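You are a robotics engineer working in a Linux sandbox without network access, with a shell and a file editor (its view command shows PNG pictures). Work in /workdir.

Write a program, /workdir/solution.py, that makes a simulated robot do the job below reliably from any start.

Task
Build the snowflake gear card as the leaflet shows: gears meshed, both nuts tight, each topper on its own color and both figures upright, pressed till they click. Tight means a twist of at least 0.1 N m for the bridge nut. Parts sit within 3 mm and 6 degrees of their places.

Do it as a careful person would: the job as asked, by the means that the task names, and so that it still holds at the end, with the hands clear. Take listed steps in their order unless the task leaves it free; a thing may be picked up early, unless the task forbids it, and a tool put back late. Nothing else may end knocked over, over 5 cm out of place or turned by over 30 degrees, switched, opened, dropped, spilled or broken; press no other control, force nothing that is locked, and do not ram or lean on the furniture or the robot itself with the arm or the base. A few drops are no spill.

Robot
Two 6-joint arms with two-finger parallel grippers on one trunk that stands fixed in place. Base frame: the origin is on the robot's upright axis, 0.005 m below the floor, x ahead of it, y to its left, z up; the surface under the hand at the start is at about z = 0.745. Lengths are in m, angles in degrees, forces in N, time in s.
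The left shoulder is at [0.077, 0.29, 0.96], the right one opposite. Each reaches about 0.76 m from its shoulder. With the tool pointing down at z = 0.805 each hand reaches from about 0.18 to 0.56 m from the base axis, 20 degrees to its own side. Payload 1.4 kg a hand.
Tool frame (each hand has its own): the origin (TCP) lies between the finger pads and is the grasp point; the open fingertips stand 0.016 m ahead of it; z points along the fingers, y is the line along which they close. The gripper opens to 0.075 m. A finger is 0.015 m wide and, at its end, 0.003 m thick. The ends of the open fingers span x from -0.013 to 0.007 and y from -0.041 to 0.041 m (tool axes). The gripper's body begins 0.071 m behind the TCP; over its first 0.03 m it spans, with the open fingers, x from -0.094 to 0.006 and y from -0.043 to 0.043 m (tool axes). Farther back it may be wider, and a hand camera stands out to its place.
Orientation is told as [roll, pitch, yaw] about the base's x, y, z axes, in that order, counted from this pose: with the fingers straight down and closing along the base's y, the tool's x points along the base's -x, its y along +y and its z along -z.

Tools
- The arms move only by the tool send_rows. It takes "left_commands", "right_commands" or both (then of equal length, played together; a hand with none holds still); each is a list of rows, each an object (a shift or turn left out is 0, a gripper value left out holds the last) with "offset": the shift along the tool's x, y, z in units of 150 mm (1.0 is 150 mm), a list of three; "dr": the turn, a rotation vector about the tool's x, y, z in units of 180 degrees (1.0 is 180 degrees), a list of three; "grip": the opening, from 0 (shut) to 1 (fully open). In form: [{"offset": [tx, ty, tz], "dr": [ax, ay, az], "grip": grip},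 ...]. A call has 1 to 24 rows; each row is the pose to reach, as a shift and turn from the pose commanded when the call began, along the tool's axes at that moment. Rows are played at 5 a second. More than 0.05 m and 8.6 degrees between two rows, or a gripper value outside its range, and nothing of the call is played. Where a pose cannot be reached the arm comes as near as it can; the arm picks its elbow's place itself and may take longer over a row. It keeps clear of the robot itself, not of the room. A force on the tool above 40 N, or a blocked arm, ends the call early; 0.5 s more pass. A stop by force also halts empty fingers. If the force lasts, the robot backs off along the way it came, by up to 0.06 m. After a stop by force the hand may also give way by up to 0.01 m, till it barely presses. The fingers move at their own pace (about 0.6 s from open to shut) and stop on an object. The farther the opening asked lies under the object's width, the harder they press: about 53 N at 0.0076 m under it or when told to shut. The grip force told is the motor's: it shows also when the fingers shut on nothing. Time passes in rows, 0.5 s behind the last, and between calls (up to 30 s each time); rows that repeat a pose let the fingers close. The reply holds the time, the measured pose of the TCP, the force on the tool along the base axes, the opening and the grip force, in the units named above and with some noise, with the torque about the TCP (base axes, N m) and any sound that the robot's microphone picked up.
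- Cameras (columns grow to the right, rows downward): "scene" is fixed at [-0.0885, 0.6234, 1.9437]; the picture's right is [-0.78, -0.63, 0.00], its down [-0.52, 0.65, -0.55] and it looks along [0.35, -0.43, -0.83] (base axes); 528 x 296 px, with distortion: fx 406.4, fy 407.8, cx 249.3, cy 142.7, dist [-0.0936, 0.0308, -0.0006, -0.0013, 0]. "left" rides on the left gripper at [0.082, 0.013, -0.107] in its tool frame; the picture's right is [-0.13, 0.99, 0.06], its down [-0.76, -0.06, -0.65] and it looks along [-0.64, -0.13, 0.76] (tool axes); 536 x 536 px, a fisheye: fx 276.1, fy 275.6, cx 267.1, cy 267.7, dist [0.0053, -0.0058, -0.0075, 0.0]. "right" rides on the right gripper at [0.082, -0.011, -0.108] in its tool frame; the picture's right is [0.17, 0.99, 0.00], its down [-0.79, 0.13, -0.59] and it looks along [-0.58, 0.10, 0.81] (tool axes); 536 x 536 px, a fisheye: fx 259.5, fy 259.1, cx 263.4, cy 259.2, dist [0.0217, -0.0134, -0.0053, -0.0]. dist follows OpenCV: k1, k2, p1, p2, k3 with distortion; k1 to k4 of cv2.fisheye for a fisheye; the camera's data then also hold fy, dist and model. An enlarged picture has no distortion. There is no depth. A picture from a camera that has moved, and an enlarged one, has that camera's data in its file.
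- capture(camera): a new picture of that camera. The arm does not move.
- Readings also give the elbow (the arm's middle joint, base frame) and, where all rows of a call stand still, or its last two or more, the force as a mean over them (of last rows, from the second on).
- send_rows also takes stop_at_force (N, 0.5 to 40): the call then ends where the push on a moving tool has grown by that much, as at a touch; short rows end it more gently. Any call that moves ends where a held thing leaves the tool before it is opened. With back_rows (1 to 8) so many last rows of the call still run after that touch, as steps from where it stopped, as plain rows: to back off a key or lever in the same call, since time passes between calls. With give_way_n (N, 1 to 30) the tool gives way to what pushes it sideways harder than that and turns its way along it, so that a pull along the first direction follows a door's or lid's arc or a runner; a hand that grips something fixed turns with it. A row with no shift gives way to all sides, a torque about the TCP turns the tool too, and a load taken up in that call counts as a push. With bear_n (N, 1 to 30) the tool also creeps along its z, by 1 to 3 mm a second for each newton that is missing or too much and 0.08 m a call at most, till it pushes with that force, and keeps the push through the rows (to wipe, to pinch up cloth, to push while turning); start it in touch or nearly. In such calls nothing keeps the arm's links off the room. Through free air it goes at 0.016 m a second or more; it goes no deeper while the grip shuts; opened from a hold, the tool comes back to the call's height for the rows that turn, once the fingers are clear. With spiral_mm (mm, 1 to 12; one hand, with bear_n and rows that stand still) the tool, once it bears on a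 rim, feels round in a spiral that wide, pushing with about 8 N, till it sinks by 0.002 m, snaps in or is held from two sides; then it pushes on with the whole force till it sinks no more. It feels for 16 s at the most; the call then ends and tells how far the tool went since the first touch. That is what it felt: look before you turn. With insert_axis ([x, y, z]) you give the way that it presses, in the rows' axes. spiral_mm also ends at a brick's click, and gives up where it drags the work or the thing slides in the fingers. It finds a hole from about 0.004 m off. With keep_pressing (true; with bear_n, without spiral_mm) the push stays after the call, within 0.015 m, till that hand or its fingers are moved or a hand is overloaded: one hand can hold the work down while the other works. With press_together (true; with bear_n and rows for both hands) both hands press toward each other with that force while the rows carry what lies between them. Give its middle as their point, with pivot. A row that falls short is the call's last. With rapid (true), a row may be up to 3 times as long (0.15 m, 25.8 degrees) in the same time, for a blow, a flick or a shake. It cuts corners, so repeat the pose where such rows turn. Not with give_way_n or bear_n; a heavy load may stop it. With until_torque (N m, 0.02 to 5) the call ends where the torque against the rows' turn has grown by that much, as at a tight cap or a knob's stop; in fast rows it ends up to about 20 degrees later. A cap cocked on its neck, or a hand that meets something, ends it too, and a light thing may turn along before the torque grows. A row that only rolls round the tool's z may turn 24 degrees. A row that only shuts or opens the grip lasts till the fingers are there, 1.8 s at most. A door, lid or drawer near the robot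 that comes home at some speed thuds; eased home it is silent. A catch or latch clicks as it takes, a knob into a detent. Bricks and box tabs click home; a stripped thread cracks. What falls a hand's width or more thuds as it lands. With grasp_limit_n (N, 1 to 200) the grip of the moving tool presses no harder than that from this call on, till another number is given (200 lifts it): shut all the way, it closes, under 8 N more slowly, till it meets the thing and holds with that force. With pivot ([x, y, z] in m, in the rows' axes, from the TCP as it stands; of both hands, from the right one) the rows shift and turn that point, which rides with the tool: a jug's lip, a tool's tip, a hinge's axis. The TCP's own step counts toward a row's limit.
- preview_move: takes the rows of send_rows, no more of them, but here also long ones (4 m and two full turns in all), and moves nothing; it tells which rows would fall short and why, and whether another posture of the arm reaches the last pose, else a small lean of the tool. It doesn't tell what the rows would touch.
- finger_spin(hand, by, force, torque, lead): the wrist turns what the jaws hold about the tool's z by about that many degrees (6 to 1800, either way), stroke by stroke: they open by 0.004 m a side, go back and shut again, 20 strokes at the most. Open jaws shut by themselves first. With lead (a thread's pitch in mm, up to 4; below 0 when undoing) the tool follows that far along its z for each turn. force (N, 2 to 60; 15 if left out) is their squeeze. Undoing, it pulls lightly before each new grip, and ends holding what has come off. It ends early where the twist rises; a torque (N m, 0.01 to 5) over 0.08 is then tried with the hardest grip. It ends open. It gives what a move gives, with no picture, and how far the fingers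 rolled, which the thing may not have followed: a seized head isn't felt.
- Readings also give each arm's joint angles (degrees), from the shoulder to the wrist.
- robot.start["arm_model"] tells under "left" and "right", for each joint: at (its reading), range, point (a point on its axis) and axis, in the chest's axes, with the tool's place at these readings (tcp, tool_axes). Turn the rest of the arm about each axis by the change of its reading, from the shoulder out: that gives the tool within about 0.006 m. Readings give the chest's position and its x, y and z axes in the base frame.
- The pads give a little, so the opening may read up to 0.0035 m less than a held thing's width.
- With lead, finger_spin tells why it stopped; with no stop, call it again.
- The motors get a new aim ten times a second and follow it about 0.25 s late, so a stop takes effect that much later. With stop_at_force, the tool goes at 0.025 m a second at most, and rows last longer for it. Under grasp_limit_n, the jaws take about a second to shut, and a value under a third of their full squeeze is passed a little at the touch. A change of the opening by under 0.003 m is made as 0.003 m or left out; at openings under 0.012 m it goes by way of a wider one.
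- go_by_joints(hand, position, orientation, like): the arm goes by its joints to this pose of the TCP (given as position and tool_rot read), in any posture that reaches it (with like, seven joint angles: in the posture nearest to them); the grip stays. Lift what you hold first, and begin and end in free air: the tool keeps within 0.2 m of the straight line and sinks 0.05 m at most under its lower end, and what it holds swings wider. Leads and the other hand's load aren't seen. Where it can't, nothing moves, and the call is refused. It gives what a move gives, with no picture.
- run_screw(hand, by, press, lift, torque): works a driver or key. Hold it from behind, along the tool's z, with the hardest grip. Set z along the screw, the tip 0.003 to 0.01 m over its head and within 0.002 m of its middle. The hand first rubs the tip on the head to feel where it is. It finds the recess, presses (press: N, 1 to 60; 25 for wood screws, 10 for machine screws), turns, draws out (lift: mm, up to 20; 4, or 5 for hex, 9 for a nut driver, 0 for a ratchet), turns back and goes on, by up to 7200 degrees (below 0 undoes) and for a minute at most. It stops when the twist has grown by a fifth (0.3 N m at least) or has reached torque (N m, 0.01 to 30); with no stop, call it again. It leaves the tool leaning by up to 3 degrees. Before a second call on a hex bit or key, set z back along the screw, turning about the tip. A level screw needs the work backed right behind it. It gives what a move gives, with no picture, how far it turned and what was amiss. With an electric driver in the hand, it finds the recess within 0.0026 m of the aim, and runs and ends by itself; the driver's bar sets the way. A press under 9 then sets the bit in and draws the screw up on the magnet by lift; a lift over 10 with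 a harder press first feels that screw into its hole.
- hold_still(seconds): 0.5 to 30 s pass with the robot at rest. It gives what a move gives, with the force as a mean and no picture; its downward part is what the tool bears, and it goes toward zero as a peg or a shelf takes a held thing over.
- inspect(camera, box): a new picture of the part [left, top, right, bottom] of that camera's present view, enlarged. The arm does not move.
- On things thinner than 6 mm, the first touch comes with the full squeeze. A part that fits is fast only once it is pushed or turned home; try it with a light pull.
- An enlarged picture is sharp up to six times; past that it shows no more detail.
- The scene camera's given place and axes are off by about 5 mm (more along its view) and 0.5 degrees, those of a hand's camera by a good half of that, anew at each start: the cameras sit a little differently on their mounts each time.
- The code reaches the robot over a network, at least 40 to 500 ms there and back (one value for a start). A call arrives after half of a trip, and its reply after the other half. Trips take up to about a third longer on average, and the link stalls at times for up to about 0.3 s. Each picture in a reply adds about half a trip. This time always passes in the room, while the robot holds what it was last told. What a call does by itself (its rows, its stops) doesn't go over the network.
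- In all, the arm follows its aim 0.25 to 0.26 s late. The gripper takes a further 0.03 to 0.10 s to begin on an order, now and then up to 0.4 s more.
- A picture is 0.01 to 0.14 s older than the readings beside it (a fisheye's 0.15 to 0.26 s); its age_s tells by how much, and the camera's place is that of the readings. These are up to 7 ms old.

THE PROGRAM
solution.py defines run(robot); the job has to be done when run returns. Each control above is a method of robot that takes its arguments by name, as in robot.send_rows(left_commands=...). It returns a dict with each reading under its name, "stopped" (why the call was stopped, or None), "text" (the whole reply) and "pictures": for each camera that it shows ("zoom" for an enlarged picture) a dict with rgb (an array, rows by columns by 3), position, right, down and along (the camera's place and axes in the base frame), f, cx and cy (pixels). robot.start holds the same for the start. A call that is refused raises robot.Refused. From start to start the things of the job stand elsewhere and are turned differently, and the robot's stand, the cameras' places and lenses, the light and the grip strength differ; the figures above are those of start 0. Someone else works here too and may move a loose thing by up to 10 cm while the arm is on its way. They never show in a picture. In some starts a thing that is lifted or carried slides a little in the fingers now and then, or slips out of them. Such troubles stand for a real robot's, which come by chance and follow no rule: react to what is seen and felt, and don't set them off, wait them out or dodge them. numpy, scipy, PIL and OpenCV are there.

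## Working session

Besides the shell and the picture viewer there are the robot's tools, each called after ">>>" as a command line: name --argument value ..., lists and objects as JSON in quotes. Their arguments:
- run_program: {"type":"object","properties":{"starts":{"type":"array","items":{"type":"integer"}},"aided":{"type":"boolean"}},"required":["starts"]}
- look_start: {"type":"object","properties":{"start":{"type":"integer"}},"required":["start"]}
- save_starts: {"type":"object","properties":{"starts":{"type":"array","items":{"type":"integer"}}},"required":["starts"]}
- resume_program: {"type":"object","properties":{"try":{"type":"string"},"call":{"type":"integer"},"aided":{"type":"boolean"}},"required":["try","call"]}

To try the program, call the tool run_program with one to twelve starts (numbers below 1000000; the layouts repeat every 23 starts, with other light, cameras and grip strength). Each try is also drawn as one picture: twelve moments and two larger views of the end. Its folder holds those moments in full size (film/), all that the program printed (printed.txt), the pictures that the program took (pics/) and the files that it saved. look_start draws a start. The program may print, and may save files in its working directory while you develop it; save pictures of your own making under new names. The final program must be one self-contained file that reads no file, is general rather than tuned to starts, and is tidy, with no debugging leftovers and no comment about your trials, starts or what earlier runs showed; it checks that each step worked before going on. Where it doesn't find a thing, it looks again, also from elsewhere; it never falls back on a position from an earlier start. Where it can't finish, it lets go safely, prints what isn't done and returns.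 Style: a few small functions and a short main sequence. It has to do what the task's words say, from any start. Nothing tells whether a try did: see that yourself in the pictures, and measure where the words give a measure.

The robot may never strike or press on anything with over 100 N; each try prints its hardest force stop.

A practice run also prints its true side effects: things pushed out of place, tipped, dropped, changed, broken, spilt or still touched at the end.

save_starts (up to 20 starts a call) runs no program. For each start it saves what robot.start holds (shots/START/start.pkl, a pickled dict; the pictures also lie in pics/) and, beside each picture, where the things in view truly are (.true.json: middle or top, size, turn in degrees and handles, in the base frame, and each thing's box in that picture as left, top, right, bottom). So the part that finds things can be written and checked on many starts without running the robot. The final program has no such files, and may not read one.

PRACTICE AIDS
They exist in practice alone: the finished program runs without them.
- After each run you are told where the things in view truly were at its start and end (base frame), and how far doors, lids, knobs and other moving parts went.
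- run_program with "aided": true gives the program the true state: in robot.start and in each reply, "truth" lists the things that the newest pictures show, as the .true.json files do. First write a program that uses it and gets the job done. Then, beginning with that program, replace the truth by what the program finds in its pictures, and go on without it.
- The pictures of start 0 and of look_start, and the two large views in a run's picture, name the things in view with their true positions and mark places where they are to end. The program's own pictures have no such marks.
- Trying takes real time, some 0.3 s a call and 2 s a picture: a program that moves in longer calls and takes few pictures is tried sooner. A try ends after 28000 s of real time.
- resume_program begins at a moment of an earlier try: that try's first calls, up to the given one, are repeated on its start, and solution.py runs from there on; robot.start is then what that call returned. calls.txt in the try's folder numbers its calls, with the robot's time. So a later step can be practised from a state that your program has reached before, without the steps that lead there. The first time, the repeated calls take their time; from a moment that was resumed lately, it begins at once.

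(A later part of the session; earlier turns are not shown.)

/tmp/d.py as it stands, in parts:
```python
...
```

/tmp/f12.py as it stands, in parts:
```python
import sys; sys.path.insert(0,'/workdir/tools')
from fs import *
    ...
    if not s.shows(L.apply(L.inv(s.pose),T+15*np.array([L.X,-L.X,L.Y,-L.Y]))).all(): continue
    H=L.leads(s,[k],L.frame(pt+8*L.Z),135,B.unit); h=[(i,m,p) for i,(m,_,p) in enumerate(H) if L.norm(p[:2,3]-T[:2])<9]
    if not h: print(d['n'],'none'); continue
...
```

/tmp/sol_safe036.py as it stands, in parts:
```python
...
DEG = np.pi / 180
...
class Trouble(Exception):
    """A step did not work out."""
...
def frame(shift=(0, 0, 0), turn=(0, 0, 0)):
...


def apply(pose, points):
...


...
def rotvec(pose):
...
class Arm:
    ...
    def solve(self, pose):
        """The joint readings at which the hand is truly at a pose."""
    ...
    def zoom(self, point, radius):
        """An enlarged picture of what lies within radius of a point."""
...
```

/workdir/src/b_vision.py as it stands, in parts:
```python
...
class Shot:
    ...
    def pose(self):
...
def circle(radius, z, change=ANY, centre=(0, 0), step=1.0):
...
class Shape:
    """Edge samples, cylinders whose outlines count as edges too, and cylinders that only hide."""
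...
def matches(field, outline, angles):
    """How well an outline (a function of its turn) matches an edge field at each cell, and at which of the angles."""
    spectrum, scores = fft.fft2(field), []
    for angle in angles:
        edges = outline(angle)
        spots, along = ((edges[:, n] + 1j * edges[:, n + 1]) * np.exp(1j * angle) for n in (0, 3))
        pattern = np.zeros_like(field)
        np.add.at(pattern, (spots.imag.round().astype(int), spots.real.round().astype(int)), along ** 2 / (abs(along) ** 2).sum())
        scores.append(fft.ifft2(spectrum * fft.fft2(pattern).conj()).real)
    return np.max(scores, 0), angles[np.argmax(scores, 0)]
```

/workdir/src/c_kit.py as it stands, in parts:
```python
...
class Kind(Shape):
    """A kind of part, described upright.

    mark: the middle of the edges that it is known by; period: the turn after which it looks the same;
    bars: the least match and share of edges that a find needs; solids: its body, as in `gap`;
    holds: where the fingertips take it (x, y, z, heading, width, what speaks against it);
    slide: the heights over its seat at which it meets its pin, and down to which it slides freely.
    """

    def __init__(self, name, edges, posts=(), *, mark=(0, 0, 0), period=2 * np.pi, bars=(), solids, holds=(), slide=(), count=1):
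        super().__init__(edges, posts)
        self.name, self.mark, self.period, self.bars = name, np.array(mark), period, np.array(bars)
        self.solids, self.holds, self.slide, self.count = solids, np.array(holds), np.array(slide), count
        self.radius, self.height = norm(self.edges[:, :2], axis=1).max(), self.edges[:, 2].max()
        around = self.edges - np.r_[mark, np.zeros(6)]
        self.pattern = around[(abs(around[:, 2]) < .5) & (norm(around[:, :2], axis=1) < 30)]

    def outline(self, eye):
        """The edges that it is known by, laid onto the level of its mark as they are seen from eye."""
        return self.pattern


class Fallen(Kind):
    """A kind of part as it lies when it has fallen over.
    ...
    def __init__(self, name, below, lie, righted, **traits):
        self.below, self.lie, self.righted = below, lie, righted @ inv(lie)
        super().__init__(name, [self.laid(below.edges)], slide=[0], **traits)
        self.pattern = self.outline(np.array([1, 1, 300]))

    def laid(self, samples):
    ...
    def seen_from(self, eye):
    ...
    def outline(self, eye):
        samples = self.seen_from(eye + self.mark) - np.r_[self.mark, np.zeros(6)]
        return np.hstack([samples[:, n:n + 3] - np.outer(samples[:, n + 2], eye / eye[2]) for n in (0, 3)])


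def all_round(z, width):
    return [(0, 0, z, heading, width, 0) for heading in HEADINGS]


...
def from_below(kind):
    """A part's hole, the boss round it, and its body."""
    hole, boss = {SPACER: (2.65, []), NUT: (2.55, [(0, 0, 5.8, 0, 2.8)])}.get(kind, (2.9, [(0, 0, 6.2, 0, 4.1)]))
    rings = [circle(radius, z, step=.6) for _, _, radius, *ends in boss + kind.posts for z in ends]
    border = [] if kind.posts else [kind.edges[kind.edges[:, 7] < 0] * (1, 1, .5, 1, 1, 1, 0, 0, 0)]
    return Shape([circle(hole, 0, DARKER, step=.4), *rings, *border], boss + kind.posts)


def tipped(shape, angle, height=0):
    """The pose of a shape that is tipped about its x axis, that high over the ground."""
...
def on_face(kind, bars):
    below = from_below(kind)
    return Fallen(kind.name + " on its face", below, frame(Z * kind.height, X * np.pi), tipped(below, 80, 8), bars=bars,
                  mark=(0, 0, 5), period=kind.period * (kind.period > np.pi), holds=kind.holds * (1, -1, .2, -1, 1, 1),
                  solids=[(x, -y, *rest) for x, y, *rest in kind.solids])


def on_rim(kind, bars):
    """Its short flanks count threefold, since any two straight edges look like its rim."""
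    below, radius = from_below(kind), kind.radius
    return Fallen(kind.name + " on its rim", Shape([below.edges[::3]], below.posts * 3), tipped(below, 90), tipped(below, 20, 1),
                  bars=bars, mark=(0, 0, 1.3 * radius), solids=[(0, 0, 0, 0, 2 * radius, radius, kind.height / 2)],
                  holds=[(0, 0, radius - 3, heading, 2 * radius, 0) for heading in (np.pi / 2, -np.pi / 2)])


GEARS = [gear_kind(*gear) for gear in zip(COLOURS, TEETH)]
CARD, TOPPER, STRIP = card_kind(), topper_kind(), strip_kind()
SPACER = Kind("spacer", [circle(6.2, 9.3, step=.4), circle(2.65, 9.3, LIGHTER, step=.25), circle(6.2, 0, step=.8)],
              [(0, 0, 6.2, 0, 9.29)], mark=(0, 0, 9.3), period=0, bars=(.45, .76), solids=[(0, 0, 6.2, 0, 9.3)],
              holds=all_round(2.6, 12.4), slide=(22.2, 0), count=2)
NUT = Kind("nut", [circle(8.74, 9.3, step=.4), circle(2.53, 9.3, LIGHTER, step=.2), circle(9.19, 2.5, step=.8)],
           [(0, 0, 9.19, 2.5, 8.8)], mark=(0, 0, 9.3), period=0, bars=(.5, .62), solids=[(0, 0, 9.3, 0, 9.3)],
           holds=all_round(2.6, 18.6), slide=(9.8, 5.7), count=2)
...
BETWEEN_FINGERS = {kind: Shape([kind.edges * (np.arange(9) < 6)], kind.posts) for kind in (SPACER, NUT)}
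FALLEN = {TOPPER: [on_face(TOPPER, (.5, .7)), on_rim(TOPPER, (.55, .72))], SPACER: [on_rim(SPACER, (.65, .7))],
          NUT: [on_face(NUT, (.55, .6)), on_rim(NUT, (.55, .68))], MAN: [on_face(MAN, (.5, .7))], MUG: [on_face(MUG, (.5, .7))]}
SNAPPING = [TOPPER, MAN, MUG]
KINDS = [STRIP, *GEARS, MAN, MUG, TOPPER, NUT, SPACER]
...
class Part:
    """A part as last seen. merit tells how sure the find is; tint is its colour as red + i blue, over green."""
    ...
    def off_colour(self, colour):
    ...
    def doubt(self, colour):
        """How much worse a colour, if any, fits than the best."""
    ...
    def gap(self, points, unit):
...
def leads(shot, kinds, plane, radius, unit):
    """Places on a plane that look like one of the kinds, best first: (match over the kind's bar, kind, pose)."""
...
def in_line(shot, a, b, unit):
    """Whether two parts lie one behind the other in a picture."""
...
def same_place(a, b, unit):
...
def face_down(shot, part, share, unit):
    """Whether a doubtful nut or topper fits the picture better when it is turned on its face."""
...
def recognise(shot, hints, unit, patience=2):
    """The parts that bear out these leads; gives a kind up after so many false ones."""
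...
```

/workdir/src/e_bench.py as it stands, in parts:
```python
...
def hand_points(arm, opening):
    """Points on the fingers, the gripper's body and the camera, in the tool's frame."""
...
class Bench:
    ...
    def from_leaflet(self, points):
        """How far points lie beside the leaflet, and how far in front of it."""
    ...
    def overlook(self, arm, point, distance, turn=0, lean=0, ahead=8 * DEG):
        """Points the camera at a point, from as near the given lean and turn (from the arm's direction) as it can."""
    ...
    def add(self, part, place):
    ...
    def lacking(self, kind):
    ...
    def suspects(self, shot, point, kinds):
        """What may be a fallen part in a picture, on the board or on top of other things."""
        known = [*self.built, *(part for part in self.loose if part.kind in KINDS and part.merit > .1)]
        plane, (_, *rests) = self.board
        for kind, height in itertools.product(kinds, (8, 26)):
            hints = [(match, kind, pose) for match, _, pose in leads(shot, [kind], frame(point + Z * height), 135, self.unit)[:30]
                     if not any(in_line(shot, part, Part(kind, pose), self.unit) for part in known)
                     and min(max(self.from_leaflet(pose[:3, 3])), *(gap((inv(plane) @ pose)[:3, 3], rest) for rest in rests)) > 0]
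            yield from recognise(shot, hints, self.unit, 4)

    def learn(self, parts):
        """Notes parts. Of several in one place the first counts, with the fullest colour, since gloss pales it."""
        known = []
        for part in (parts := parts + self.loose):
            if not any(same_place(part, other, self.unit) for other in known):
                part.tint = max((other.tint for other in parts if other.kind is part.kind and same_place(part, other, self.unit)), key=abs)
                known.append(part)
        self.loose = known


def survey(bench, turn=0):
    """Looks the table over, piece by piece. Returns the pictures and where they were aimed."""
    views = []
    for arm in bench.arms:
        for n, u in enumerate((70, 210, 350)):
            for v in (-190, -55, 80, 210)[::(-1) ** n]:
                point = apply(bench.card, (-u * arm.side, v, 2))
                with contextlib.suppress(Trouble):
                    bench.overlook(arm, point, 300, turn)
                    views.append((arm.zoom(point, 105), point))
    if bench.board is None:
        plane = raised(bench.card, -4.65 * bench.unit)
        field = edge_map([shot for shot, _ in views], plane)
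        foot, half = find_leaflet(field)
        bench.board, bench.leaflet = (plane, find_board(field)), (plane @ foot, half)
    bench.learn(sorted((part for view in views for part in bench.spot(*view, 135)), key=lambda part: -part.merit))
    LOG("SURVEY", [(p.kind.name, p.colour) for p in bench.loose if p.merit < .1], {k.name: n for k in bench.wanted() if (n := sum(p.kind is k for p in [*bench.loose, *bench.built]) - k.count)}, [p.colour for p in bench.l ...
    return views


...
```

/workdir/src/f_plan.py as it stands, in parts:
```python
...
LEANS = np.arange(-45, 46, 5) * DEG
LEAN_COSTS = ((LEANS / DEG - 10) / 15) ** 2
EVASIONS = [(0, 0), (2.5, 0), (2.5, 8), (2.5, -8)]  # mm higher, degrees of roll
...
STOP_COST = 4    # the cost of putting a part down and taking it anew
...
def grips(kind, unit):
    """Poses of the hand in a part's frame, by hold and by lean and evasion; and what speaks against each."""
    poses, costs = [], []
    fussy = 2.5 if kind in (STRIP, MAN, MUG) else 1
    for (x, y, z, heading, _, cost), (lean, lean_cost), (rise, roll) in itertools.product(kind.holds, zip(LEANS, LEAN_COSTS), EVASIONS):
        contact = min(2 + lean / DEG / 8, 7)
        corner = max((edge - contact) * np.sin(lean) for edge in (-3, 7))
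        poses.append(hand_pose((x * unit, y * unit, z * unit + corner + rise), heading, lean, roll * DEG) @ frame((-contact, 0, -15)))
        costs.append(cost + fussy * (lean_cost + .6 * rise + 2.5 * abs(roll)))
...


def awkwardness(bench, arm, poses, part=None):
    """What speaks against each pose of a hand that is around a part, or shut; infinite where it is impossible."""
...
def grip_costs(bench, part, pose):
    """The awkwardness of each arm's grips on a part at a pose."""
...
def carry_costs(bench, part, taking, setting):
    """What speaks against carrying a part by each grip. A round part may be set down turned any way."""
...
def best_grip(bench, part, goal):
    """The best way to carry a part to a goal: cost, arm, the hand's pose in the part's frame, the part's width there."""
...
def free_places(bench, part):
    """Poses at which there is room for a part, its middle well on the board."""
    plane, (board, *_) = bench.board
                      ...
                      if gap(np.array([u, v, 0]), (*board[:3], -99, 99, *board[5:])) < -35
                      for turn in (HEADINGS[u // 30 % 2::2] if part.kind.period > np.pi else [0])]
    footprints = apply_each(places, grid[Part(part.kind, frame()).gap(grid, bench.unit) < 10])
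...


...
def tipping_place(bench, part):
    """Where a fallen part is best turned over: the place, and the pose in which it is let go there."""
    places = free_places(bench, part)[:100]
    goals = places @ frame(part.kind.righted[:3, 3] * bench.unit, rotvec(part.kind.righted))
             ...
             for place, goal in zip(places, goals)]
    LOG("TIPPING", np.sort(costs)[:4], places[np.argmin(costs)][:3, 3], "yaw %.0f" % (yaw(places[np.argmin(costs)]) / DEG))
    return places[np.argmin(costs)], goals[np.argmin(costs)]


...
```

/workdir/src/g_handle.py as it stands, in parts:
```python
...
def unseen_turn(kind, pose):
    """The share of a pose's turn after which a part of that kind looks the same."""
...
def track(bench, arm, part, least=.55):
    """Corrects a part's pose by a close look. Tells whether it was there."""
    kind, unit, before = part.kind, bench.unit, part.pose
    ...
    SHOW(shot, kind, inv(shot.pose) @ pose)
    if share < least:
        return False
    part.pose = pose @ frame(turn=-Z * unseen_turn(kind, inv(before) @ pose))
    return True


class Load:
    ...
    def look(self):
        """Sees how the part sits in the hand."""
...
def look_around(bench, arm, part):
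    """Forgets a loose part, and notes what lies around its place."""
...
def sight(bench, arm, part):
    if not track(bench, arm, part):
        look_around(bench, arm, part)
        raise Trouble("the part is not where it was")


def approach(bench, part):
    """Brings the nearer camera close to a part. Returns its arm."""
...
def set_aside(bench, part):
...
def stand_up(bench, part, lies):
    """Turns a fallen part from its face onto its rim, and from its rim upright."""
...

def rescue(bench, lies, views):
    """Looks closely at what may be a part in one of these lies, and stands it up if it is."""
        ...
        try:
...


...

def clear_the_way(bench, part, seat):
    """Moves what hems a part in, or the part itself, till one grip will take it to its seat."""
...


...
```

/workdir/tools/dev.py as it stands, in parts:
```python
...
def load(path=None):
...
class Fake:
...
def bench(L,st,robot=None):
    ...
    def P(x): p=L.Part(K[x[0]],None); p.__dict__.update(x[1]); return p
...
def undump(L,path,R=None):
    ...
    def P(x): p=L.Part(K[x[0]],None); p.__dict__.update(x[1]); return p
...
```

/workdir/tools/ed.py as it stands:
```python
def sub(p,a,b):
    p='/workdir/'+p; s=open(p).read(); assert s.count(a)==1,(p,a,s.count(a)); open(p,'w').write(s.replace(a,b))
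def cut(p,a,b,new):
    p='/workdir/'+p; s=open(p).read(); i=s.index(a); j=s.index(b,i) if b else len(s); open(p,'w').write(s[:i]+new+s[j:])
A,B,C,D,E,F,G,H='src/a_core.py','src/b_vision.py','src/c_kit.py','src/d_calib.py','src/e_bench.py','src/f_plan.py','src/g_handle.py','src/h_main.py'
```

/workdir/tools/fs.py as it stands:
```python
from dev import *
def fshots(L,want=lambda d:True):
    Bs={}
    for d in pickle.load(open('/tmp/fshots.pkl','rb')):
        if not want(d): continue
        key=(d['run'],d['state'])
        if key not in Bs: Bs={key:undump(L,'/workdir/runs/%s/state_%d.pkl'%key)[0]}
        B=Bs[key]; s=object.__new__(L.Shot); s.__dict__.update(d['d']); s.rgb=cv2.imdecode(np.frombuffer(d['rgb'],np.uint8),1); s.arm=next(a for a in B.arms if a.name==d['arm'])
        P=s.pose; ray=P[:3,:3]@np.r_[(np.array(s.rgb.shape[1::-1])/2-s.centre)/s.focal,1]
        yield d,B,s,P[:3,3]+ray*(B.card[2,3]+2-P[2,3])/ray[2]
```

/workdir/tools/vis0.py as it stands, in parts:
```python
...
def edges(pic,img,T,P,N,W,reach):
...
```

View /tmp/m.png

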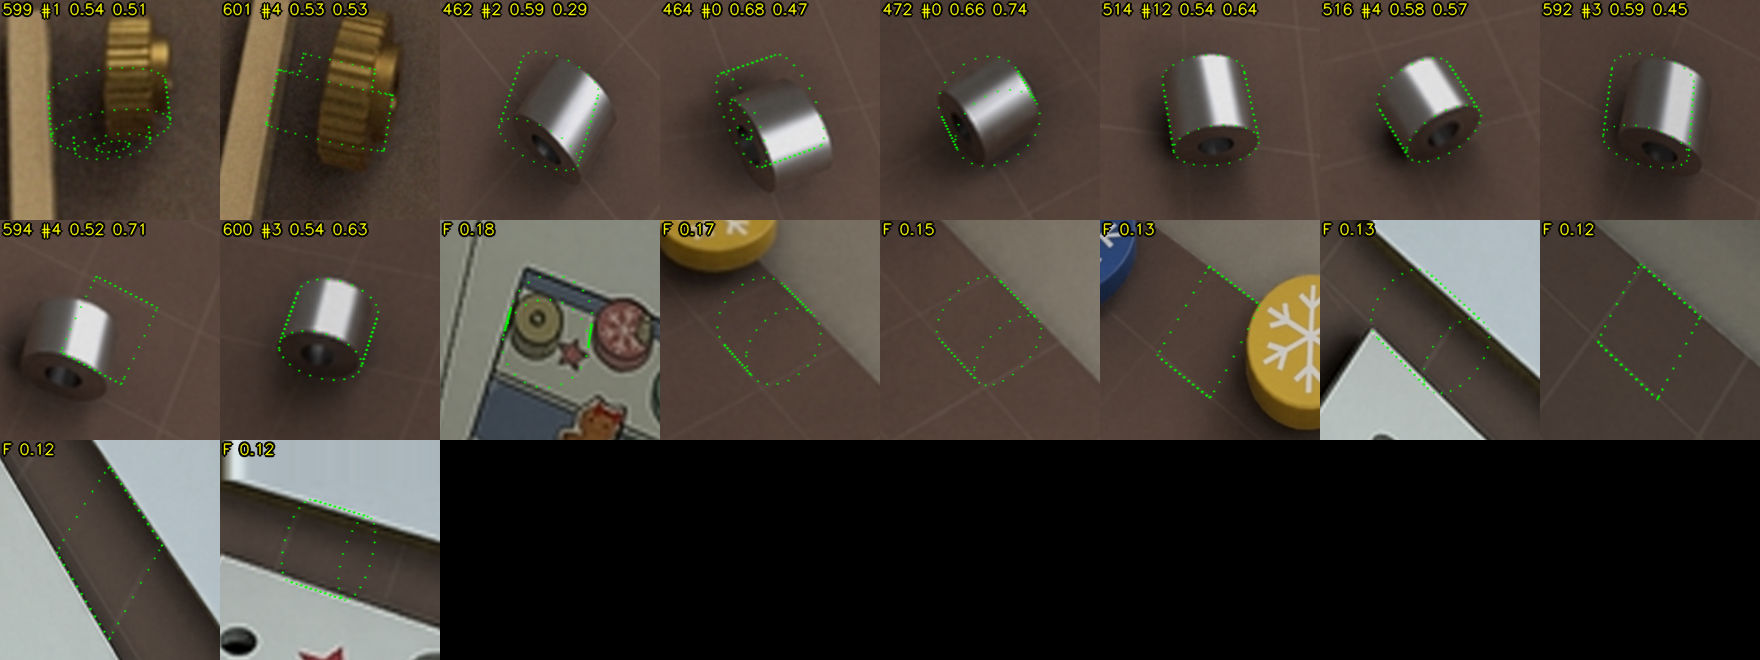

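```bash
cd /workdir; cat > /tmp/e.py <<'E'
import sys; sys.path.insert(0,'/workdir/tools')
from ed import *
cut(C,'def on_rim(','GEARS = [','''def on_rim(kind, bars):
    below, radius = from_below(kind), kind.radius
    whole = Shape([below.edges, kind.edges[kind.edges[:, 6:].any(1)]], below.posts)
    return Fallen(kind.name + " on its rim", whole, tipped(below, 90), tipped(below, 20, 1), bars=bars,
                  mark=(0, 0, 1.3 * radius), solids=[(0, 0, 0, 0, 2 * radius, radius, kind.height / 2)],
                  holds=[(0, 0, radius - 3, heading, 2 * radius, 0) for heading in (np.pi / 2, -np.pi / 2)])


''')
sub(C,'rings = [circle(radius, z, step=.6) for','rings = [circle(radius, z) for')
sub(C,"on_rim(TOPPER, (.55, .72))], SPACER: [on_rim(SPACER, (.65, .7))]","on_rim(TOPPER, (.5, .65))], SPACER: [on_rim(SPACER, (.5, .6))]")
sub(C,"on_rim(NUT, (.55, .68))","on_rim(NUT, (.45, .55))")
E
python /tmp/e.py; python /tmp/f12.py
```

```text
(no output)
```

View /tmp/m.png

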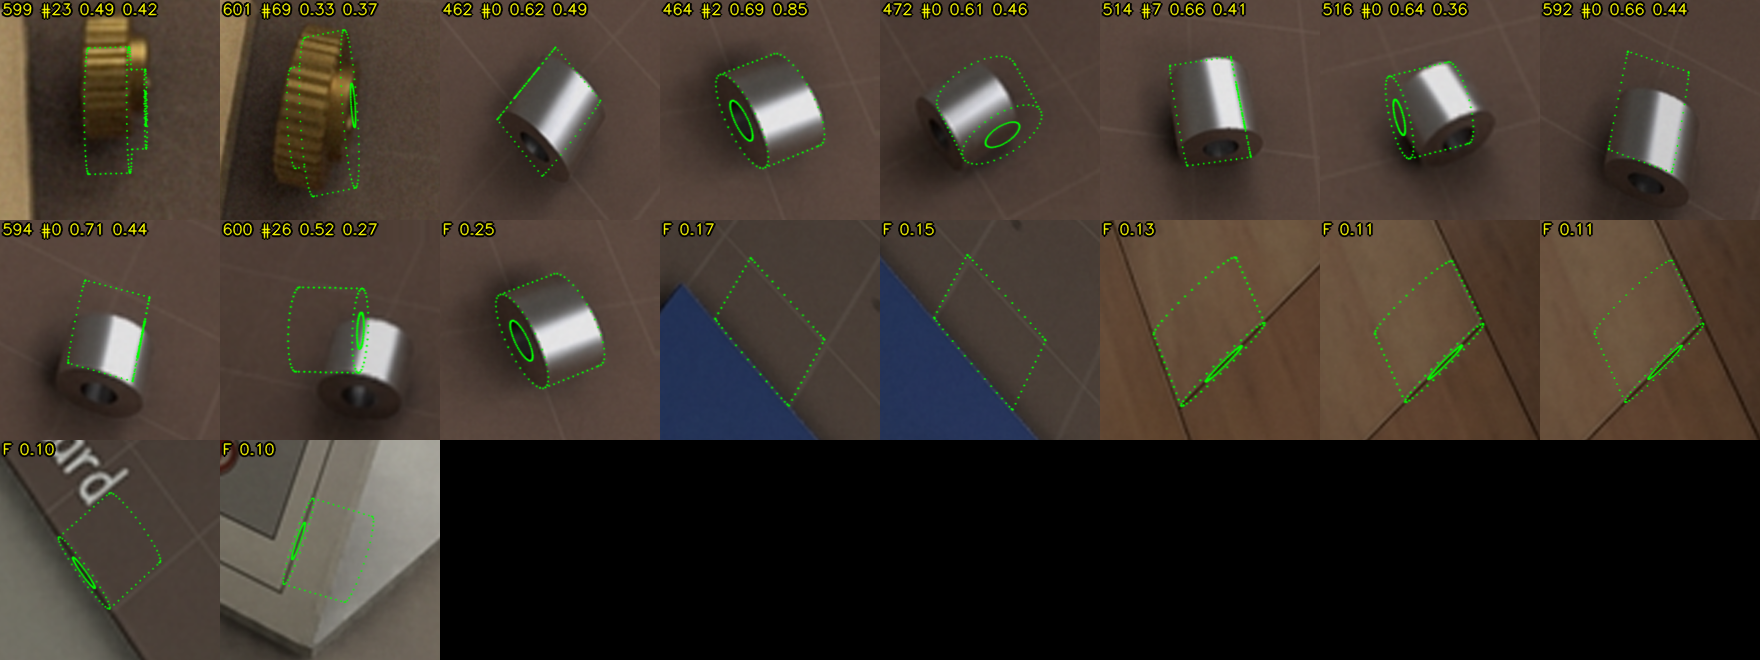

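```bash
cd /workdir; cat > /tmp/e.py <<'E'
import sys; sys.path.insert(0,'/workdir/tools')
from ed import *
cut(B,'        edges = outline(angle)','        scores.append','''        (spots, weights), turn, pattern = outline(angle), np.exp(1j * angle), np.zeros_like(field)
        cells = np.round(spots * turn)
        np.add.at(pattern, (cells.imag.astype(int), cells.real.astype(int)), weights * turn ** 2)
''')
sub(C,'''        """The edges that it is known by, laid onto the level of its mark as they are seen from eye."""
        return self.pattern
''','''        """The edges that it is known by, as spots and weights of an edge field."""
        return self.pattern[:, :2] @ (1, 1j), (self.pattern[:, 3:5] @ (1, 1j)) ** 2 / len(self.pattern)
''')
cut(C,'''        samples = self.seen_from(eye + self.mark)''','''

def all_round''','''        """Its edges as they are seen from eye. They count less where most run alike, as any straight edge does."""
        samples, flat = self.seen_from(eye + self.mark), (1, 1j, -eye[:2] @ (1, 1j) / eye[2])
        weights = (samples[:, 3:6] @ flat) ** 2
        return (samples[:, :3] - self.mark) @ flat, weights / (abs(weights).sum() + abs(weights.sum()) / 2)
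''')
sub(C,'''        self.pattern = self.outline(np.array([1, 1, 300]))
''','''        self.pattern = self.edges[:, :3] - self.mark
''')
sub(C,"on_rim(TOPPER, (.5, .65))], SPACER: [on_rim(SPACER, (.5, .6))]","on_rim(TOPPER, (.45, .65))], SPACER: [on_rim(SPACER, (.45, .6))]")
sub(C,"on_rim(NUT, (.45, .55))","on_rim(NUT, (.4, .55))")
sub(E,"bench.overlook(arm, point, 300, turn)","bench.overlook(arm, point, 300, turn, abs(turn) * .4)")
E
python /tmp/e.py; python /tmp/f12.py
```

```text
601 none
```

View /tmp/m.png

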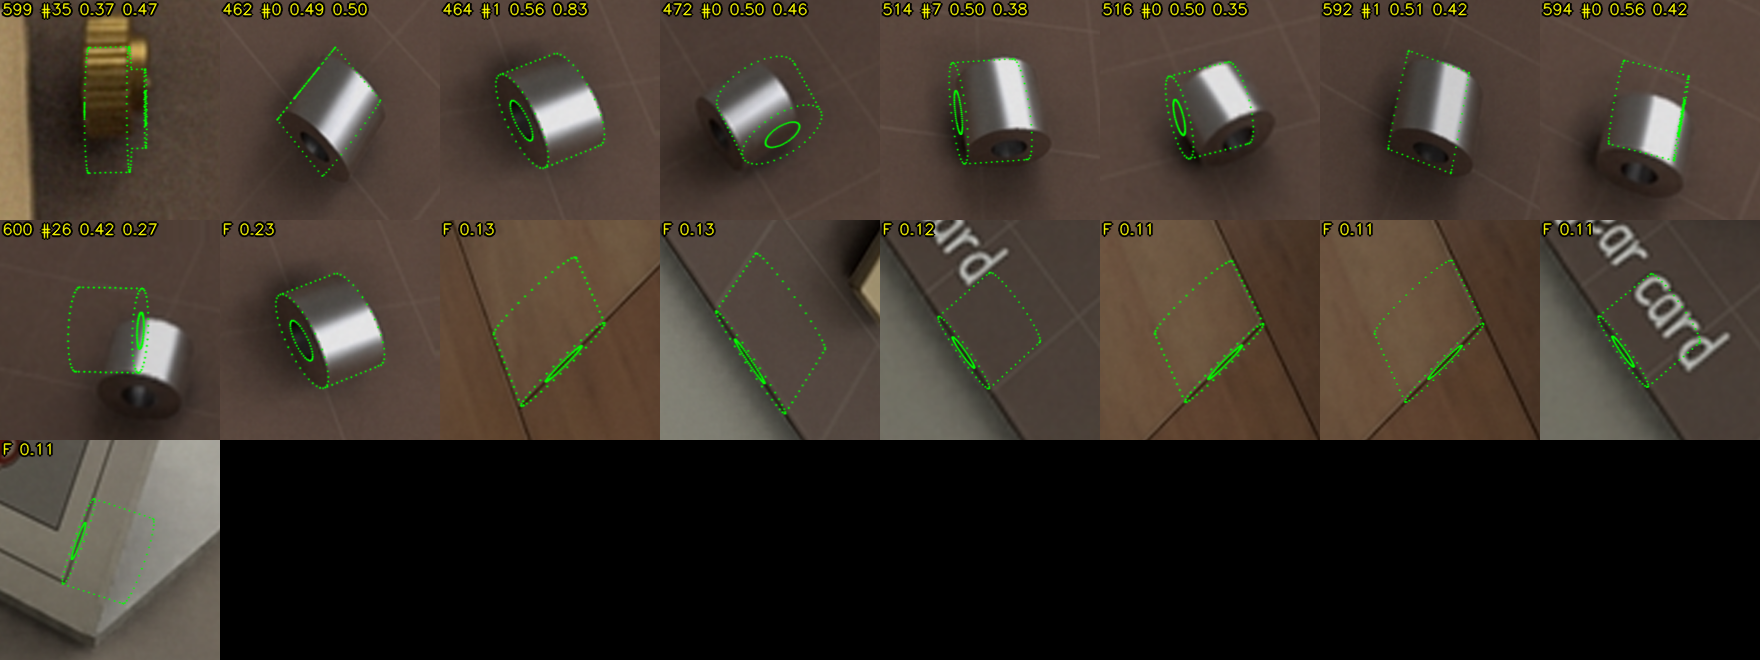

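```bash
cd /workdir; cat > /tmp/e.py <<'E'
import sys; sys.path.insert(0,'/workdir/tools')
from ed import *
cut(C,'''        """Its edges as they are seen from eye. They''','''

def all_round''','''        """Its edges as they are seen from eye. Edge on, it looks like any straight edge and is not sought."""
        samples, flat = self.seen_from(eye + self.mark), (1, 1j, -eye[:2] @ (1, 1j) / eye[2])
        weights, facing = (samples[:, 3:6] @ flat) ** 2, abs(self.lie[:3, 2] @ eye) > .25 * norm(eye)
        return (samples[:, :3] - self.mark) @ flat, facing * weights / abs(weights).sum()
''')
E
python /tmp/e.py; sed -i 's/L.leads(s,\[k\],L.frame(pt+8\*L.Z),135,B.unit)/sorted([h for a in(-50,50) for b in(-50,50) for h in L.leads(s,[k],L.frame(pt+(a,b,8)),70,B.unit)],key=lambda h:-h[0])/' /tmp/f12.py; python /tmp/f12.py
```

```text
599 none
```

View /tmp/m.png

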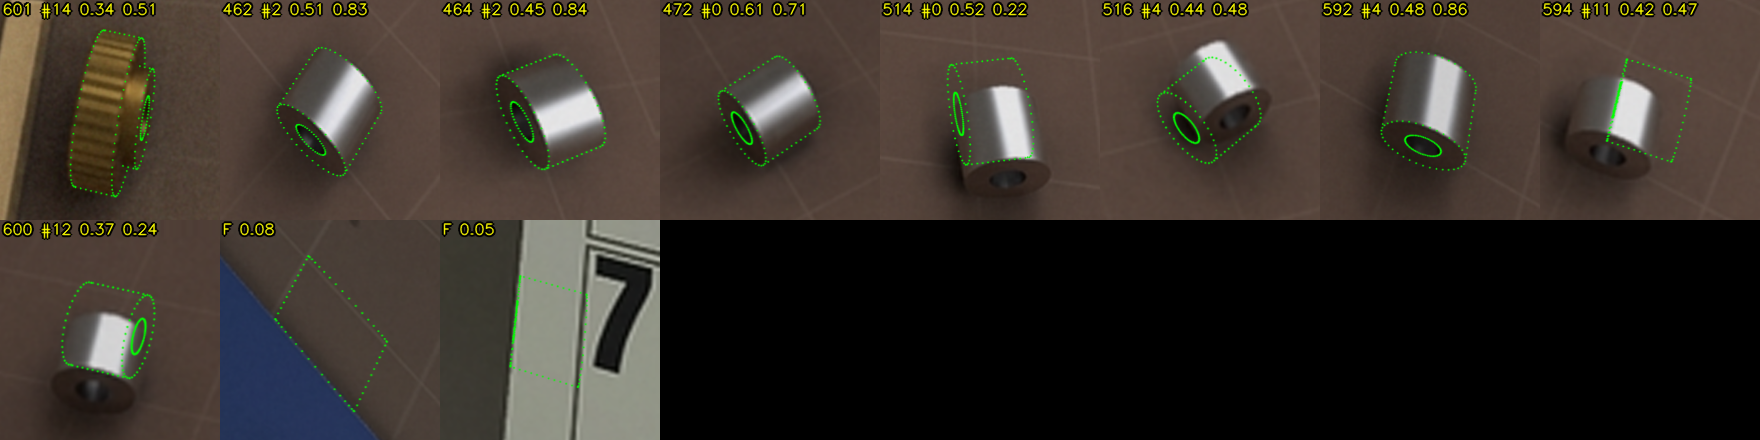

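```bash
cd /workdir; cat > /tmp/e.py <<'E'
import sys; sys.path.insert(0,'/workdir/tools')
from ed import *
cut(E,'        for kind, height in itertools.product(kinds','    def learn(','''        for kind, *shift in itertools.product(kinds, (-45, 45), (-45, 45), (8, 26)):
            hints = [(match, kind, pose) for match, _, pose in leads(shot, [kind], frame(point + shift), 70, self.unit)[:12]
                     if not any(in_line(shot, part, Part(kind, pose), self.unit) for part in known)
                     and min(max(self.from_leaflet(pose[:3, 3])), *(gap((inv(plane) @ pose)[:3, 3], rest) for rest in rests)) > 0]
            yield from recognise(shot, hints, self.unit)

''')
sub(G,'''    """Corrects a part's pose by a close look. Tells whether it was there."""''','''    """Corrects a part's pose by a close look. Returns the share of its edges seen, or 0 if it was not there."""''')
sub(G,'''    if share < least:
        return False
    part.pose = pose @ frame(turn=-Z * unseen_turn(kind, inv(before) @ pose))
    return True
''','''    if share < least:
        return 0
    part.pose = pose @ frame(turn=-Z * unseen_turn(kind, inv(before) @ pose))
    return share
''')
sub(G,'''    if not track(bench, arm, part):
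        look_around(''','''    """Makes sure that a loose part lies where and how it is thought to."""
    share = track(bench, arm, part)
    if part.kind is NUT and share < .7 and face_down(arm.zoom(part.pose[:3, 3], 32), part, max(share, .5), bench.unit):
        part.kind = FALLEN[NUT][0]
        raise Trouble("the nut lies on its face")
    if not share:
        look_around(''')
cut(G,'def rescue(','def clear_the_way(','''def find_fallen(bench, lies, views):
    """Looks closely at what may be a part in one of these lies, till one bears that out."""
    suspects = sorted((part for view in views for part in bench.suspects(*view, lies)), key=lambda part: -part.merit)
    for n, part in enumerate(suspects[:40]):
        if sum(same_place(part, other, bench.unit) for other in suspects[:n]) < 2:
            LOG("SUSPECT", part.kind.name, "%.2f" % part.merit, part.pose[:3, 3], len(suspects))
            with contextlib.suppress(Trouble):
                if track(bench, approach(bench, part), part):
                    return bench.learn([part])


def seek(bench, kind, colour, goal):
    """A loose part of a kind and colour, near a goal. If none is known: looks again, for a fallen one, and under the strip."""
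    def known():
        return [part for part in bench.loose if part.kind is kind and part.doubt(colour) < .15]

    lies = FALLEN.get(kind, [])
    for turn in (50, -50, 0, None):
        for part in [part for part in bench.loose if part.kind in lies][:1]:
            stand_up(bench, part, lies)
        if parts := sorted(known(), key=lambda part: part.off_colour(colour) if colour else -part.merit):
            return min(parts[:1 if colour else bench.lacking(kind)], key=lambda part: norm((part.pose - goal)[:3, 3]))
        if turn is None:
            raise LookupError(f"the {kind.name} is nowhere to be seen")
        for strip in [part for part in bench.loose if part.kind is STRIP and not turn]:
            set_aside(bench, strip)
        views = survey(bench, turn * DEG)
        if not known():
            find_fallen(bench, lies, views)


''')
E
python /tmp/e.py
cat > /tmp/f13.py <<'E'
# tipping plans
import sys; sys.path.insert(0,'/workdir/tools')
from dev import *
L=load(); L.LOG=print
for st,n in((36,585),(37,1731),(43,397)):
    f=max((f for f in glob.glob(f'/workdir/runs/035_start{st}/state_*') if int(f.split('_')[-1][:-4])<=n),key=lambda f:int(f.split('_')[-1][:-4])); B,_=undump(L,f)
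    for k in sum(L.FALLEN.values(),[]):
        p=L.Part(k,None); p.pose=L.free_places(B,p)[-1]; B.loose.append(p); t=time.time()
        place,goal=L.tipping_place(B,p); c,arm,g,w=L.best_grip(B,p,goal); p.pose=place;c2,arm,g,w=L.best_grip(B,p,goal)
        print('   ',k.name,'%.0fs'%(time.time()-t),'direct %.0f'%c,arm.name,'lean %.0f -> %.0f'%(np.arcsin(-g[2,0])/L.DEG,np.arcsin(-(goal@g)[2,0])/L.DEG),'low',[L.apply(P@g,L.hand_points(arm,w))[:,2].min()-B.board[0][2,3] for P in(place,goal)]*np.ones(2),arm.solve(place@g)/L.DEG,arm.solve(goal@g)/L.DEG); B.loose.remove(p)
E
python /tmp/f13.py
```

```text
TIPPING [13.62 14.07 14.45 14.47] [ 348.77 -199.38  742.07] yaw -89
    topper on its face 33s direct 14 left lean 45 -> 3 low [  0.77 -83.53] [-56.22  56.63  -7.34 -88.97 -11.69 -10.76] [ -70.73   97.69  -14.09 -188.98   25.23  -92.06]
TIPPING [3.73 4.03 4.25 4.35] [ 378.76 -199.12  742.07] yaw -179
    topper on its rim 5s direct 63 right lean 30 -> -40 low [10.2   5.66] [  9.86  30.35  30.62 -63.43  28.78  80.25] [ 38.42  61.75  -7.24 -25.19 -31.9   45.45]
TIPPING [3.31 3.38 3.43 3.67] [404.46 281.13 742.07] yaw -179
    spacer on its rim 5s direct inf left lean 25 -> -45 low [ 4.38 -0.17] [ -8.39  37.32  18.64 -47.48  26.09 102.09] [ 21.25  58.01   5.25 -38.94 -40.08  64.07]
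TIPPING [15.3  15.35 15.36 15.38] [464.46 281.67 742.07] yaw -89
    nut on its face 37s direct 15 left lean -45 -> 7 low [ -2.82 -41.35] [ 18.06  66.8  -14.69 -30.69 -41.09  68.13] [  22.72   86.98   17.61 -208.37  -65.51  102.33]
TIPPING [3.15 3.31 3.37 3.45] [375.   220.87 742.07] yaw 151
    nut on its rim 5s direct inf left lean 25 -> -45 low [8.47 0.94] [-19.18  30.03  30.67 -61.08  25.94  80.94] [  8.06  65.59 -10.58 -18.91 -32.7   44.91]
TIPPING [10.98 11.47 12.49 13.13] [ 318.5  -169.65  742.07] yaw -164
    gingerbread man on its face 32s direct 26 right lean 45 -> -55 low [3.29 1.45] [  8.69  31.91  37.13 -58.75  43.66 100.84] [ 54.01  62.53   1.39 -20.09 -41.48  36.67]
TIPPING [11.28 15.49 15.65 17.56] [ 319.3  -259.65  742.07] yaw 31
    mug on its face 33s direct inf right lean 45 -> -55 low [ 0.79 -1.  ] [ 28.82  24.78  51.99 -76.66 -45.98 -86.35] [-16.16  64.76  -1.49 -13.96  32.69 -27.68]
TIPPING [16.14 16.22 16.26 16.29] [473.14 384.98 744.96] yaw -84
    topper on its face 44s direct 21 left lean -45 -> 7 low [ -2.84 -42.55] [ 32.64  69.48 -22.12 -27.41 -38.92  55.92] [  39.44   89.35   10.41 -227.87  -76.84  117.54]
TIPPING [3.82 3.83 3.94 4.06] [356.6  343.52 744.96] yaw 141
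    topper on its rim 6s direct inf left lean 25 -> -45 low [9.25 1.03] [  4.14  14.37  53.4  -90.09  18.11  45.38] [ 23.9   67.53 -15.26 -14.73 -18.35  21.31]
TIPPING [3.82 4.12 4.29 4.47] [473.14 384.98 744.96] yaw -174
    spacer on its rim 6s direct inf left lean 25 -> -45 low [ 3.97 -0.99] [  7.65  41.13   8.71 -55.45  25.27  89.48] [ 33.03  69.66 -22.98 -26.44 -38.75  55.46]
TIPPING [16.6  16.69 16.74 16.76] [473.14 384.98 744.96] yaw -84
    nut on its face 45s direct 20 left lean -45 -> 7 low [ -2.89 -43.66] [ 32.64  69.48 -22.12 -27.42 -38.92  55.92] [  39.31   89.54   10.   -227.35  -76.74  117.23]
TIPPING [3.83 4.12 4.32 4.47] [473.14 384.98 744.96] yaw -174
    nut on its rim 6s direct inf left lean 25 -> -45 low [7.68 0.01] [  7.65  40.66   8.53 -54.81  25.27  89.48] [ 33.03  69.51 -22.93 -26.35 -38.75  55.46]
TIPPING [11.89 12.21 13.79 15.52] [326.74 340.62 744.96] yaw 171
    gingerbread man on its face 41s direct inf left lean 45 -> -55 low [ 0.72 -1.4 ] [-12.39  21.76  53.01 -76.02  45.26  95.97] [ 37.39  59.68   7.89 -25.47 -33.96  30.05]
TIPPING [17.87 17.94 19.38 20.2 ] [410.52 409.04 744.96] yaw 21
    mug on its face 39s direct inf left lean 45 -> -55 low [ 0.72 -4.02] [  33.27   40.47   18.07  -50.61  -43.49 -105.89] [ -7.62  63.58  -4.4  -29.42  46.54 -45.16]
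TIPPING [16.23 16.27 16.32 16.45] [442.5  353.85 758.25] yaw -88
    topper on its face 25s direct 49 left lean -45 -> 7 low [ -2.78 -40.57] [ 28.67  68.94 -21.66 -19.16 -39.65  54.28] [  35.59   88.78   10.89 -221.43  -78.33  118.09]
TIPPING [3.56 3.78 3.85 4.03] [353.34 321.45 758.25] yaw 17
    topper on its rim 4s direct inf left lean 25 -> -45 low [10.02  1.87] [ 10.55  23.61  36.71 -59.47 -25.65 -83.16] [-20.36  57.16   4.69 -27.49  34.   -43.03]
TIPPING [4.46 4.63 4.64 5.47] [ 426.19 -156.77  758.25] yaw -163
    spacer on its rim 4s direct 11 right lean 30 -> -40 low [4.31 3.28] [ 13.74  39.62  10.8  -49.14  31.73  89.99] [ 41.42  61.   -10.4  -31.21 -34.03  55.58]
TIPPING [16.24 16.29 16.33 16.45] [442.5  353.85 758.25] yaw -88
    nut on its face 27s direct 21 left lean -45 -> 7 low [ -2.84 -41.78] [ 28.67  68.95 -21.66 -19.16 -39.65  54.28] [  35.45   88.98   10.46 -220.84  -78.21  117.72]
TIPPING [4.06 4.17 4.61 5.38] [351.73 381.43 758.25] yaw 17
    nut on its rim 4s direct 4 left lean 25 -> -45 low [8.33 0.77] [ 21.35  27.43  31.01 -52.57 -25.66 -95.07] [-11.3   53.35  12.75 -37.72  38.24 -53.04]
TIPPING [10.09 10.21 11.24 14.49] [ 366.21 -158.38  758.25] yaw -163
    gingerbread man on its face 26s direct 10 right lean 45 -> -55 low [0.78 1.28] [  8.28  35.44  25.62 -53.08  46.23  98.33] [ 49.52  63.3   -6.26 -19.03 -41.72  38.25]
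TIPPING [12.48 21.85 22.36 24.23] [ 366.21 -158.38  758.25] yaw -163
    mug on its face 25s direct 17 right lean 45 -> -55 low [ 0.78 -1.56] [  8.28  35.44  25.61 -53.08  46.23  98.33] [ 49.52  63.75  -6.4  -19.33 -41.73  38.25]
```

```bash
cd /workdir; cat > /tmp/e.py <<'E'
import sys; sys.path.insert(0,'/workdir/tools')
from ed import *
sub(C,'''    slide: the heights over its seat at which it meets its pin, and down to which it slides freely.
''','''    slide: the heights over its seat at which it meets its pin, and down to which it slides freely;
    lean: the hand's lean, in degrees, at which it is best seen and held.
''')
sub(C,'holds=(), slide=(), count=1):','holds=(), slide=(), count=1, lean=10):')
sub(C,'self.solids, self.holds, self.slide, self.count = solids, np.array(holds), np.array(slide), count','self.solids, self.holds, self.slide, self.count, self.lean = solids, np.array(holds), np.array(slide), count, lean')
sub(C,'solids=[(x, -y, *rest) for x, y, *rest in kind.solids])','solids=[(x, -y, *rest) for x, y, *rest in kind.solids], lean=-40)')
sub(F,'''(lean, lean_cost), (rise, roll) in itertools.product(kind.holds, zip(LEANS, LEAN_COSTS), EVASIONS):
        contact = min(2 + lean / DEG / 8, 7)''','''lean, (rise, roll) in itertools.product(kind.holds, LEANS, EVASIONS):
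        contact, lean_cost = min(2 + lean / DEG / 8, 7), ((lean / DEG - kind.lean) / 15) ** 2''')
sub(F,'if part.kind.period > np.pi else [0])]','if part.kind.period > np.pi or part.kind not in KINDS else [0])]')
cut(F,'    places = free_places(bench, part)[:100]','    LOG("TIPPING"','''    places, here, costs = free_places(bench, part)[:120], grip_costs(bench, part, part.pose), []
    goals = places @ frame(part.kind.righted[:3, 3] * bench.unit, rotvec(part.kind.righted))
    for place, goal in zip(places, goals):
        taking = np.minimum(here, grip_costs(bench, part, place) + 4 * STOP_COST)
        costs.append(carry_costs(bench, part, taking, grip_costs(bench, part, goal)).min())
''')
E
python /tmp/e.py
cat > /tmp/f13.py <<'E'
# tipping plans
import sys; sys.path.insert(0,'/workdir/tools')
from dev import *
L=load(); L.LOG=print
for st,n in [((36,585),(43,397))[int(sys.argv[1])]]:
    f=max((f for f in glob.glob(f'/workdir/runs/035_start{st}/state_*') if int(f.split('_')[-1][:-4])<=n),key=lambda f:int(f.split('_')[-1][:-4])); B,_=undump(L,f)
    for k in sum(L.FALLEN.values(),[]):
        p=L.Part(k,None); p.pose=L.free_places(B,p)[-1]; B.loose.append(p); t=time.time()
        place,goal=L.tipping_place(B,p); c,arm,g,w=L.best_grip(B,p,goal)
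        if c>60: p.pose=place;c2,arm,g,w=L.best_grip(B,p,goal)
        if not k.period:
            S=goal@np.array([L.frame(turn=L.Z*a) for a in np.arange(0,6.28,5*L.DEG)]); goal=S[L.awkwardness(B,arm,S@g,p).argmin()]
        print('   ',k.name,'%.0fs'%(time.time()-t),'direct %.0f'%c,arm.name,'lean %.0f -> %.0f roll %.0f'%(np.arcsin(-g[2,0])/L.DEG,np.arcsin(-(goal@g)[2,0])/L.DEG,np.arcsin((goal@g)[2,1])/L.DEG),'low',[L.apply(P@g,L.hand_points(arm,w))[:,2].min()-B.board[0][2,3] for P in(p.pose,goal)]*np.ones(2),(arm.solve(p.pose@g)/L.DEG).round(),(arm.solve(goal@g)/L.DEG).round()); B.loose.remove(p)
E
python /tmp/f13.py 0 >/tmp/o0 & python /tmp/f13.py 1 >/tmp/o1; wait; cat /tmp/o0 /tmp/o1; cat tools/mock.py
```

```text
TIPPING [2.06 2.07 2.43 2.44] [ 438.76 -198.58  742.07] yaw -59
    topper on its face 65s direct 2 right lean -45 -> 53 roll -15 low [-2.77  1.14] [-28.  51.  26. -48.  37. -52.] [  16.   32.   61. -147.    1.   19.]
TIPPING [5.14 5.18 5.4  5.44] [405.27 191.14 742.07] yaw -14
    topper on its rim 7s direct 5 right lean -20 -> 50 roll 0 low [10.2   1.64] [ -7.  57. -12. -26.  11. -35.] [ 51.  59.  -9. -95.  19.  17.]
TIPPING [2.84 2.85 2.98 3.08] [ 469.3  -258.31  742.07] yaw 1
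    spacer on its rim 7s direct 3 right lean 25 -> -45 roll 0 low [ 4.38 -0.17] [  3.  26.  39. -77.  20.  56.] [-15.  65. -13. -35.  42. -67.]
TIPPING [2.38 2.5  2.52 2.9 ] [345.81 130.6  742.07] yaw -44
    nut on its face 64s direct 2 right lean -45 -> 51 roll 20 low [-2.82 -2.57] [-15.  65. -10. -26.  36. -49.] [  52.   44.   29. -129.    9.  -17.]
TIPPING [2.83 2.98 3.02 3.05] [ 469.3  -258.31  742.07] yaw 1
    nut on its rim 7s direct 3 right lean 25 -> -45 roll 0 low [8.47 0.94] [  3.  26.  39. -76.  20.  56.] [-15.  65. -13. -35.  42. -67.]
TIPPING [13.8  14.03 14.13 14.18] [494.73 251.94 742.07] yaw -134
    gingerbread man on its face 62s direct 14 left lean -40 -> 50 roll 29 low [0.79 3.81] [-30.  60.  -1. -24.  28. -35.] [  -3.   41.   52. -152.  -18.  -39.]
TIPPING [13.51 13.61 13.68 13.72] [494.46 281.94 742.07] yaw -119
    mug on its face 40s direct 14 left lean -40 -> 50 roll 29 low [0.79 1.39] [-30.  60.  -1. -23.  28. -35.] [  -4.   42.   53. -156.   -3.  -32.]
TIPPING [3.01 3.09 3.36 3.42] [441.7  383.84 758.25] yaw -73
    topper on its face 53s direct 3 left lean -45 -> 55 roll -0 low [-2.78 -3.27] [ 35.  71. -27. -23. -43.  65.] [  11.   28.   58. -137.    4.    4.]
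TIPPING [19.56 19.78 19.85 20.03] [353.34 321.45 758.25] yaw 17
    topper on its rim 6s direct inf left lean 25 -> -45 roll 0 low [10.02  1.87] [ 11.  24.  37. -59. -26. -83.] [-20.  57.   5. -27.  34. -43.]
TIPPING [4.18 4.34 4.61 4.63] [351.73 381.43 758.25] yaw 17
    spacer on its rim 6s direct 4 left lean 30 -> -40 roll 0 low [4.31 3.28] [ 22.  46.   0. -48. -30. -78.] [-10.  50.  16. -42.  35. -57.]
TIPPING [3.06 3.1  3.45 3.47] [441.7  383.84 758.25] yaw -73
    nut on its face 50s direct 3 left lean -45 -> 55 roll 5 low [-2.84 -4.27] [ 35.  71. -27. -23. -43.  65.] [   8.   28.   57. -136.    9.    2.]
TIPPING [3.67 3.9  4.17 4.62] [351.73 381.43 758.25] yaw 17
    nut on its rim 6s direct 4 left lean 25 -> -45 roll 0 low [8.33 0.77] [ 20.  45.  -1. -46. -25. -77.] [-11.  53.  13. -38.  38. -53.]
TIPPING [3.64 3.97 4.13 4.79] [424.58 -96.79 758.25] yaw -73
    gingerbread man on its face 47s direct 4 right lean -40 -> 60 roll -0 low [ 0.78 -0.84] [ 31.  62. -12. -63. -37. 107.] [  34.   29.   57. -145.  -14.  -12.]
TIPPING [2.81 2.82 2.83 2.93] [502.48 355.46 758.25] yaw -88
    mug on its face 51s direct 3 left lean -45 -> 55 roll -0 low [-2.76  2.97] [ 36.  59.  -2. -48. -46.  83.] [   9.   32.   43. -127.   -7.   -4.]
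"""kinematic stand-in for the robot: only catches Python errors and counts rows"""
import sys; sys.path.insert(0,'/workdir/tools')
from dev import *
L=load(); from lib import *
def go(st,fail=0):
    B=bench(L,st); F=B.robot; A={a.name:a for a in B.arms}; cmd={h:a.chain(a.aim,False) for h,a in A.items()}; q={h:a.q for h,a in A.items()}; w={h:.075 for h in A}; S=dict(t=0,n=0,h=7.,tw=0); rng=np.random.default_rng(st); out=[]
    def reply(stop=None):
        r=dict(text='heard: snap' if any(np.any(a.strain) for a in B.arms) else '',stopped=stop); S['n']+=1; S['t']+=.9
        for h,a in A.items():
            T=a.chain(q[h],False); r.update({h+'_position':T[:3,3]/1000,h+'_tool_rot':Rotation.from_matrix((T@frame(turn=Y*np.pi))[:3,:3]).as_euler('xyz',degrees=True),h+'_gripper_width':max(w[h],S.get("w",11)/1000),h+'_torque':[0,0,S['tw']]})
        return r
    def send_rows(until_torque=None,rapid=False,**kw):
        for h,a in A.items():
            o=cmd[h]
            for row in kw.get(h+'_commands',[])[:5 if until_torque and S['h']<1 else 99]:
                T=o@frame(np.multiply(row['offset'],150),np.multiply(row['dr'],np.pi)); d=inv(cmd[h])@T; k=3 if rapid else 1; assert norm(d[:3,3])<50*k and norm(rotvec(d))<8.6*DEG*k
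                cmd[h]=T; aim=a.joints(T)+L.SAG; q[h]=np.clip(q[h],aim-L.FRICTION,aim+L.FRICTION); w[h]=row.get('grip',w[h]/.075)*.075; S['t']+=.2
        if until_torque and S['h']<1: S['tw']=.4; return reply('the torque grew')
        return reply('a held thing left' if rng.random()<fail/10 else None)
    def go_by_joints(hand,position,orientation): cmd[hand]=A[hand].read_pose({hand+'_position':position,hand+'_tool_rot':orientation}); q[hand]=A[hand].joints(cmd[hand]); return reply()
    F.send_rows,F.go_by_joints=send_rows,go_by_joints
    def nh(load):
        if S['tw']: S['tw'],S['h']=0,7.; return .5
        S['h']-=.5; return S['h']
    all_=list(B.loose)
    def bg(*a): r=best_grip(*a); S['w']=r[3]-1.7; return r
    L.best_grip=bg
    def sv(b,turn=0): b.loose=[p for p in all_ if p not in b.built]
    L.track=lambda *a,**k:rng.random()>=fail; B.spot=lambda *a:[]; L.Arm.zoom=lambda *a:None; B.see_card=lambda arm:rng.random()>=fail/3; L.nut_height=nh; L.calibrate=lambda b:[a.resync(a.solve(parking_pose(a))) for a in b.arms]; L.survey=sv; keep=L.Bench; L.Bench=lambda r:B
    L.TRACE=lambda:str(sys.exc_info()[1]); L.LOG=lambda *a:a[0]=='TROUBLE' and out.append(a[2][:24])
    try: L.run(F)
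    finally: L.Bench=keep
    print(st,S,out)
for s in sys.argv[2:]: go(int(s),float(sys.argv[1]))
```

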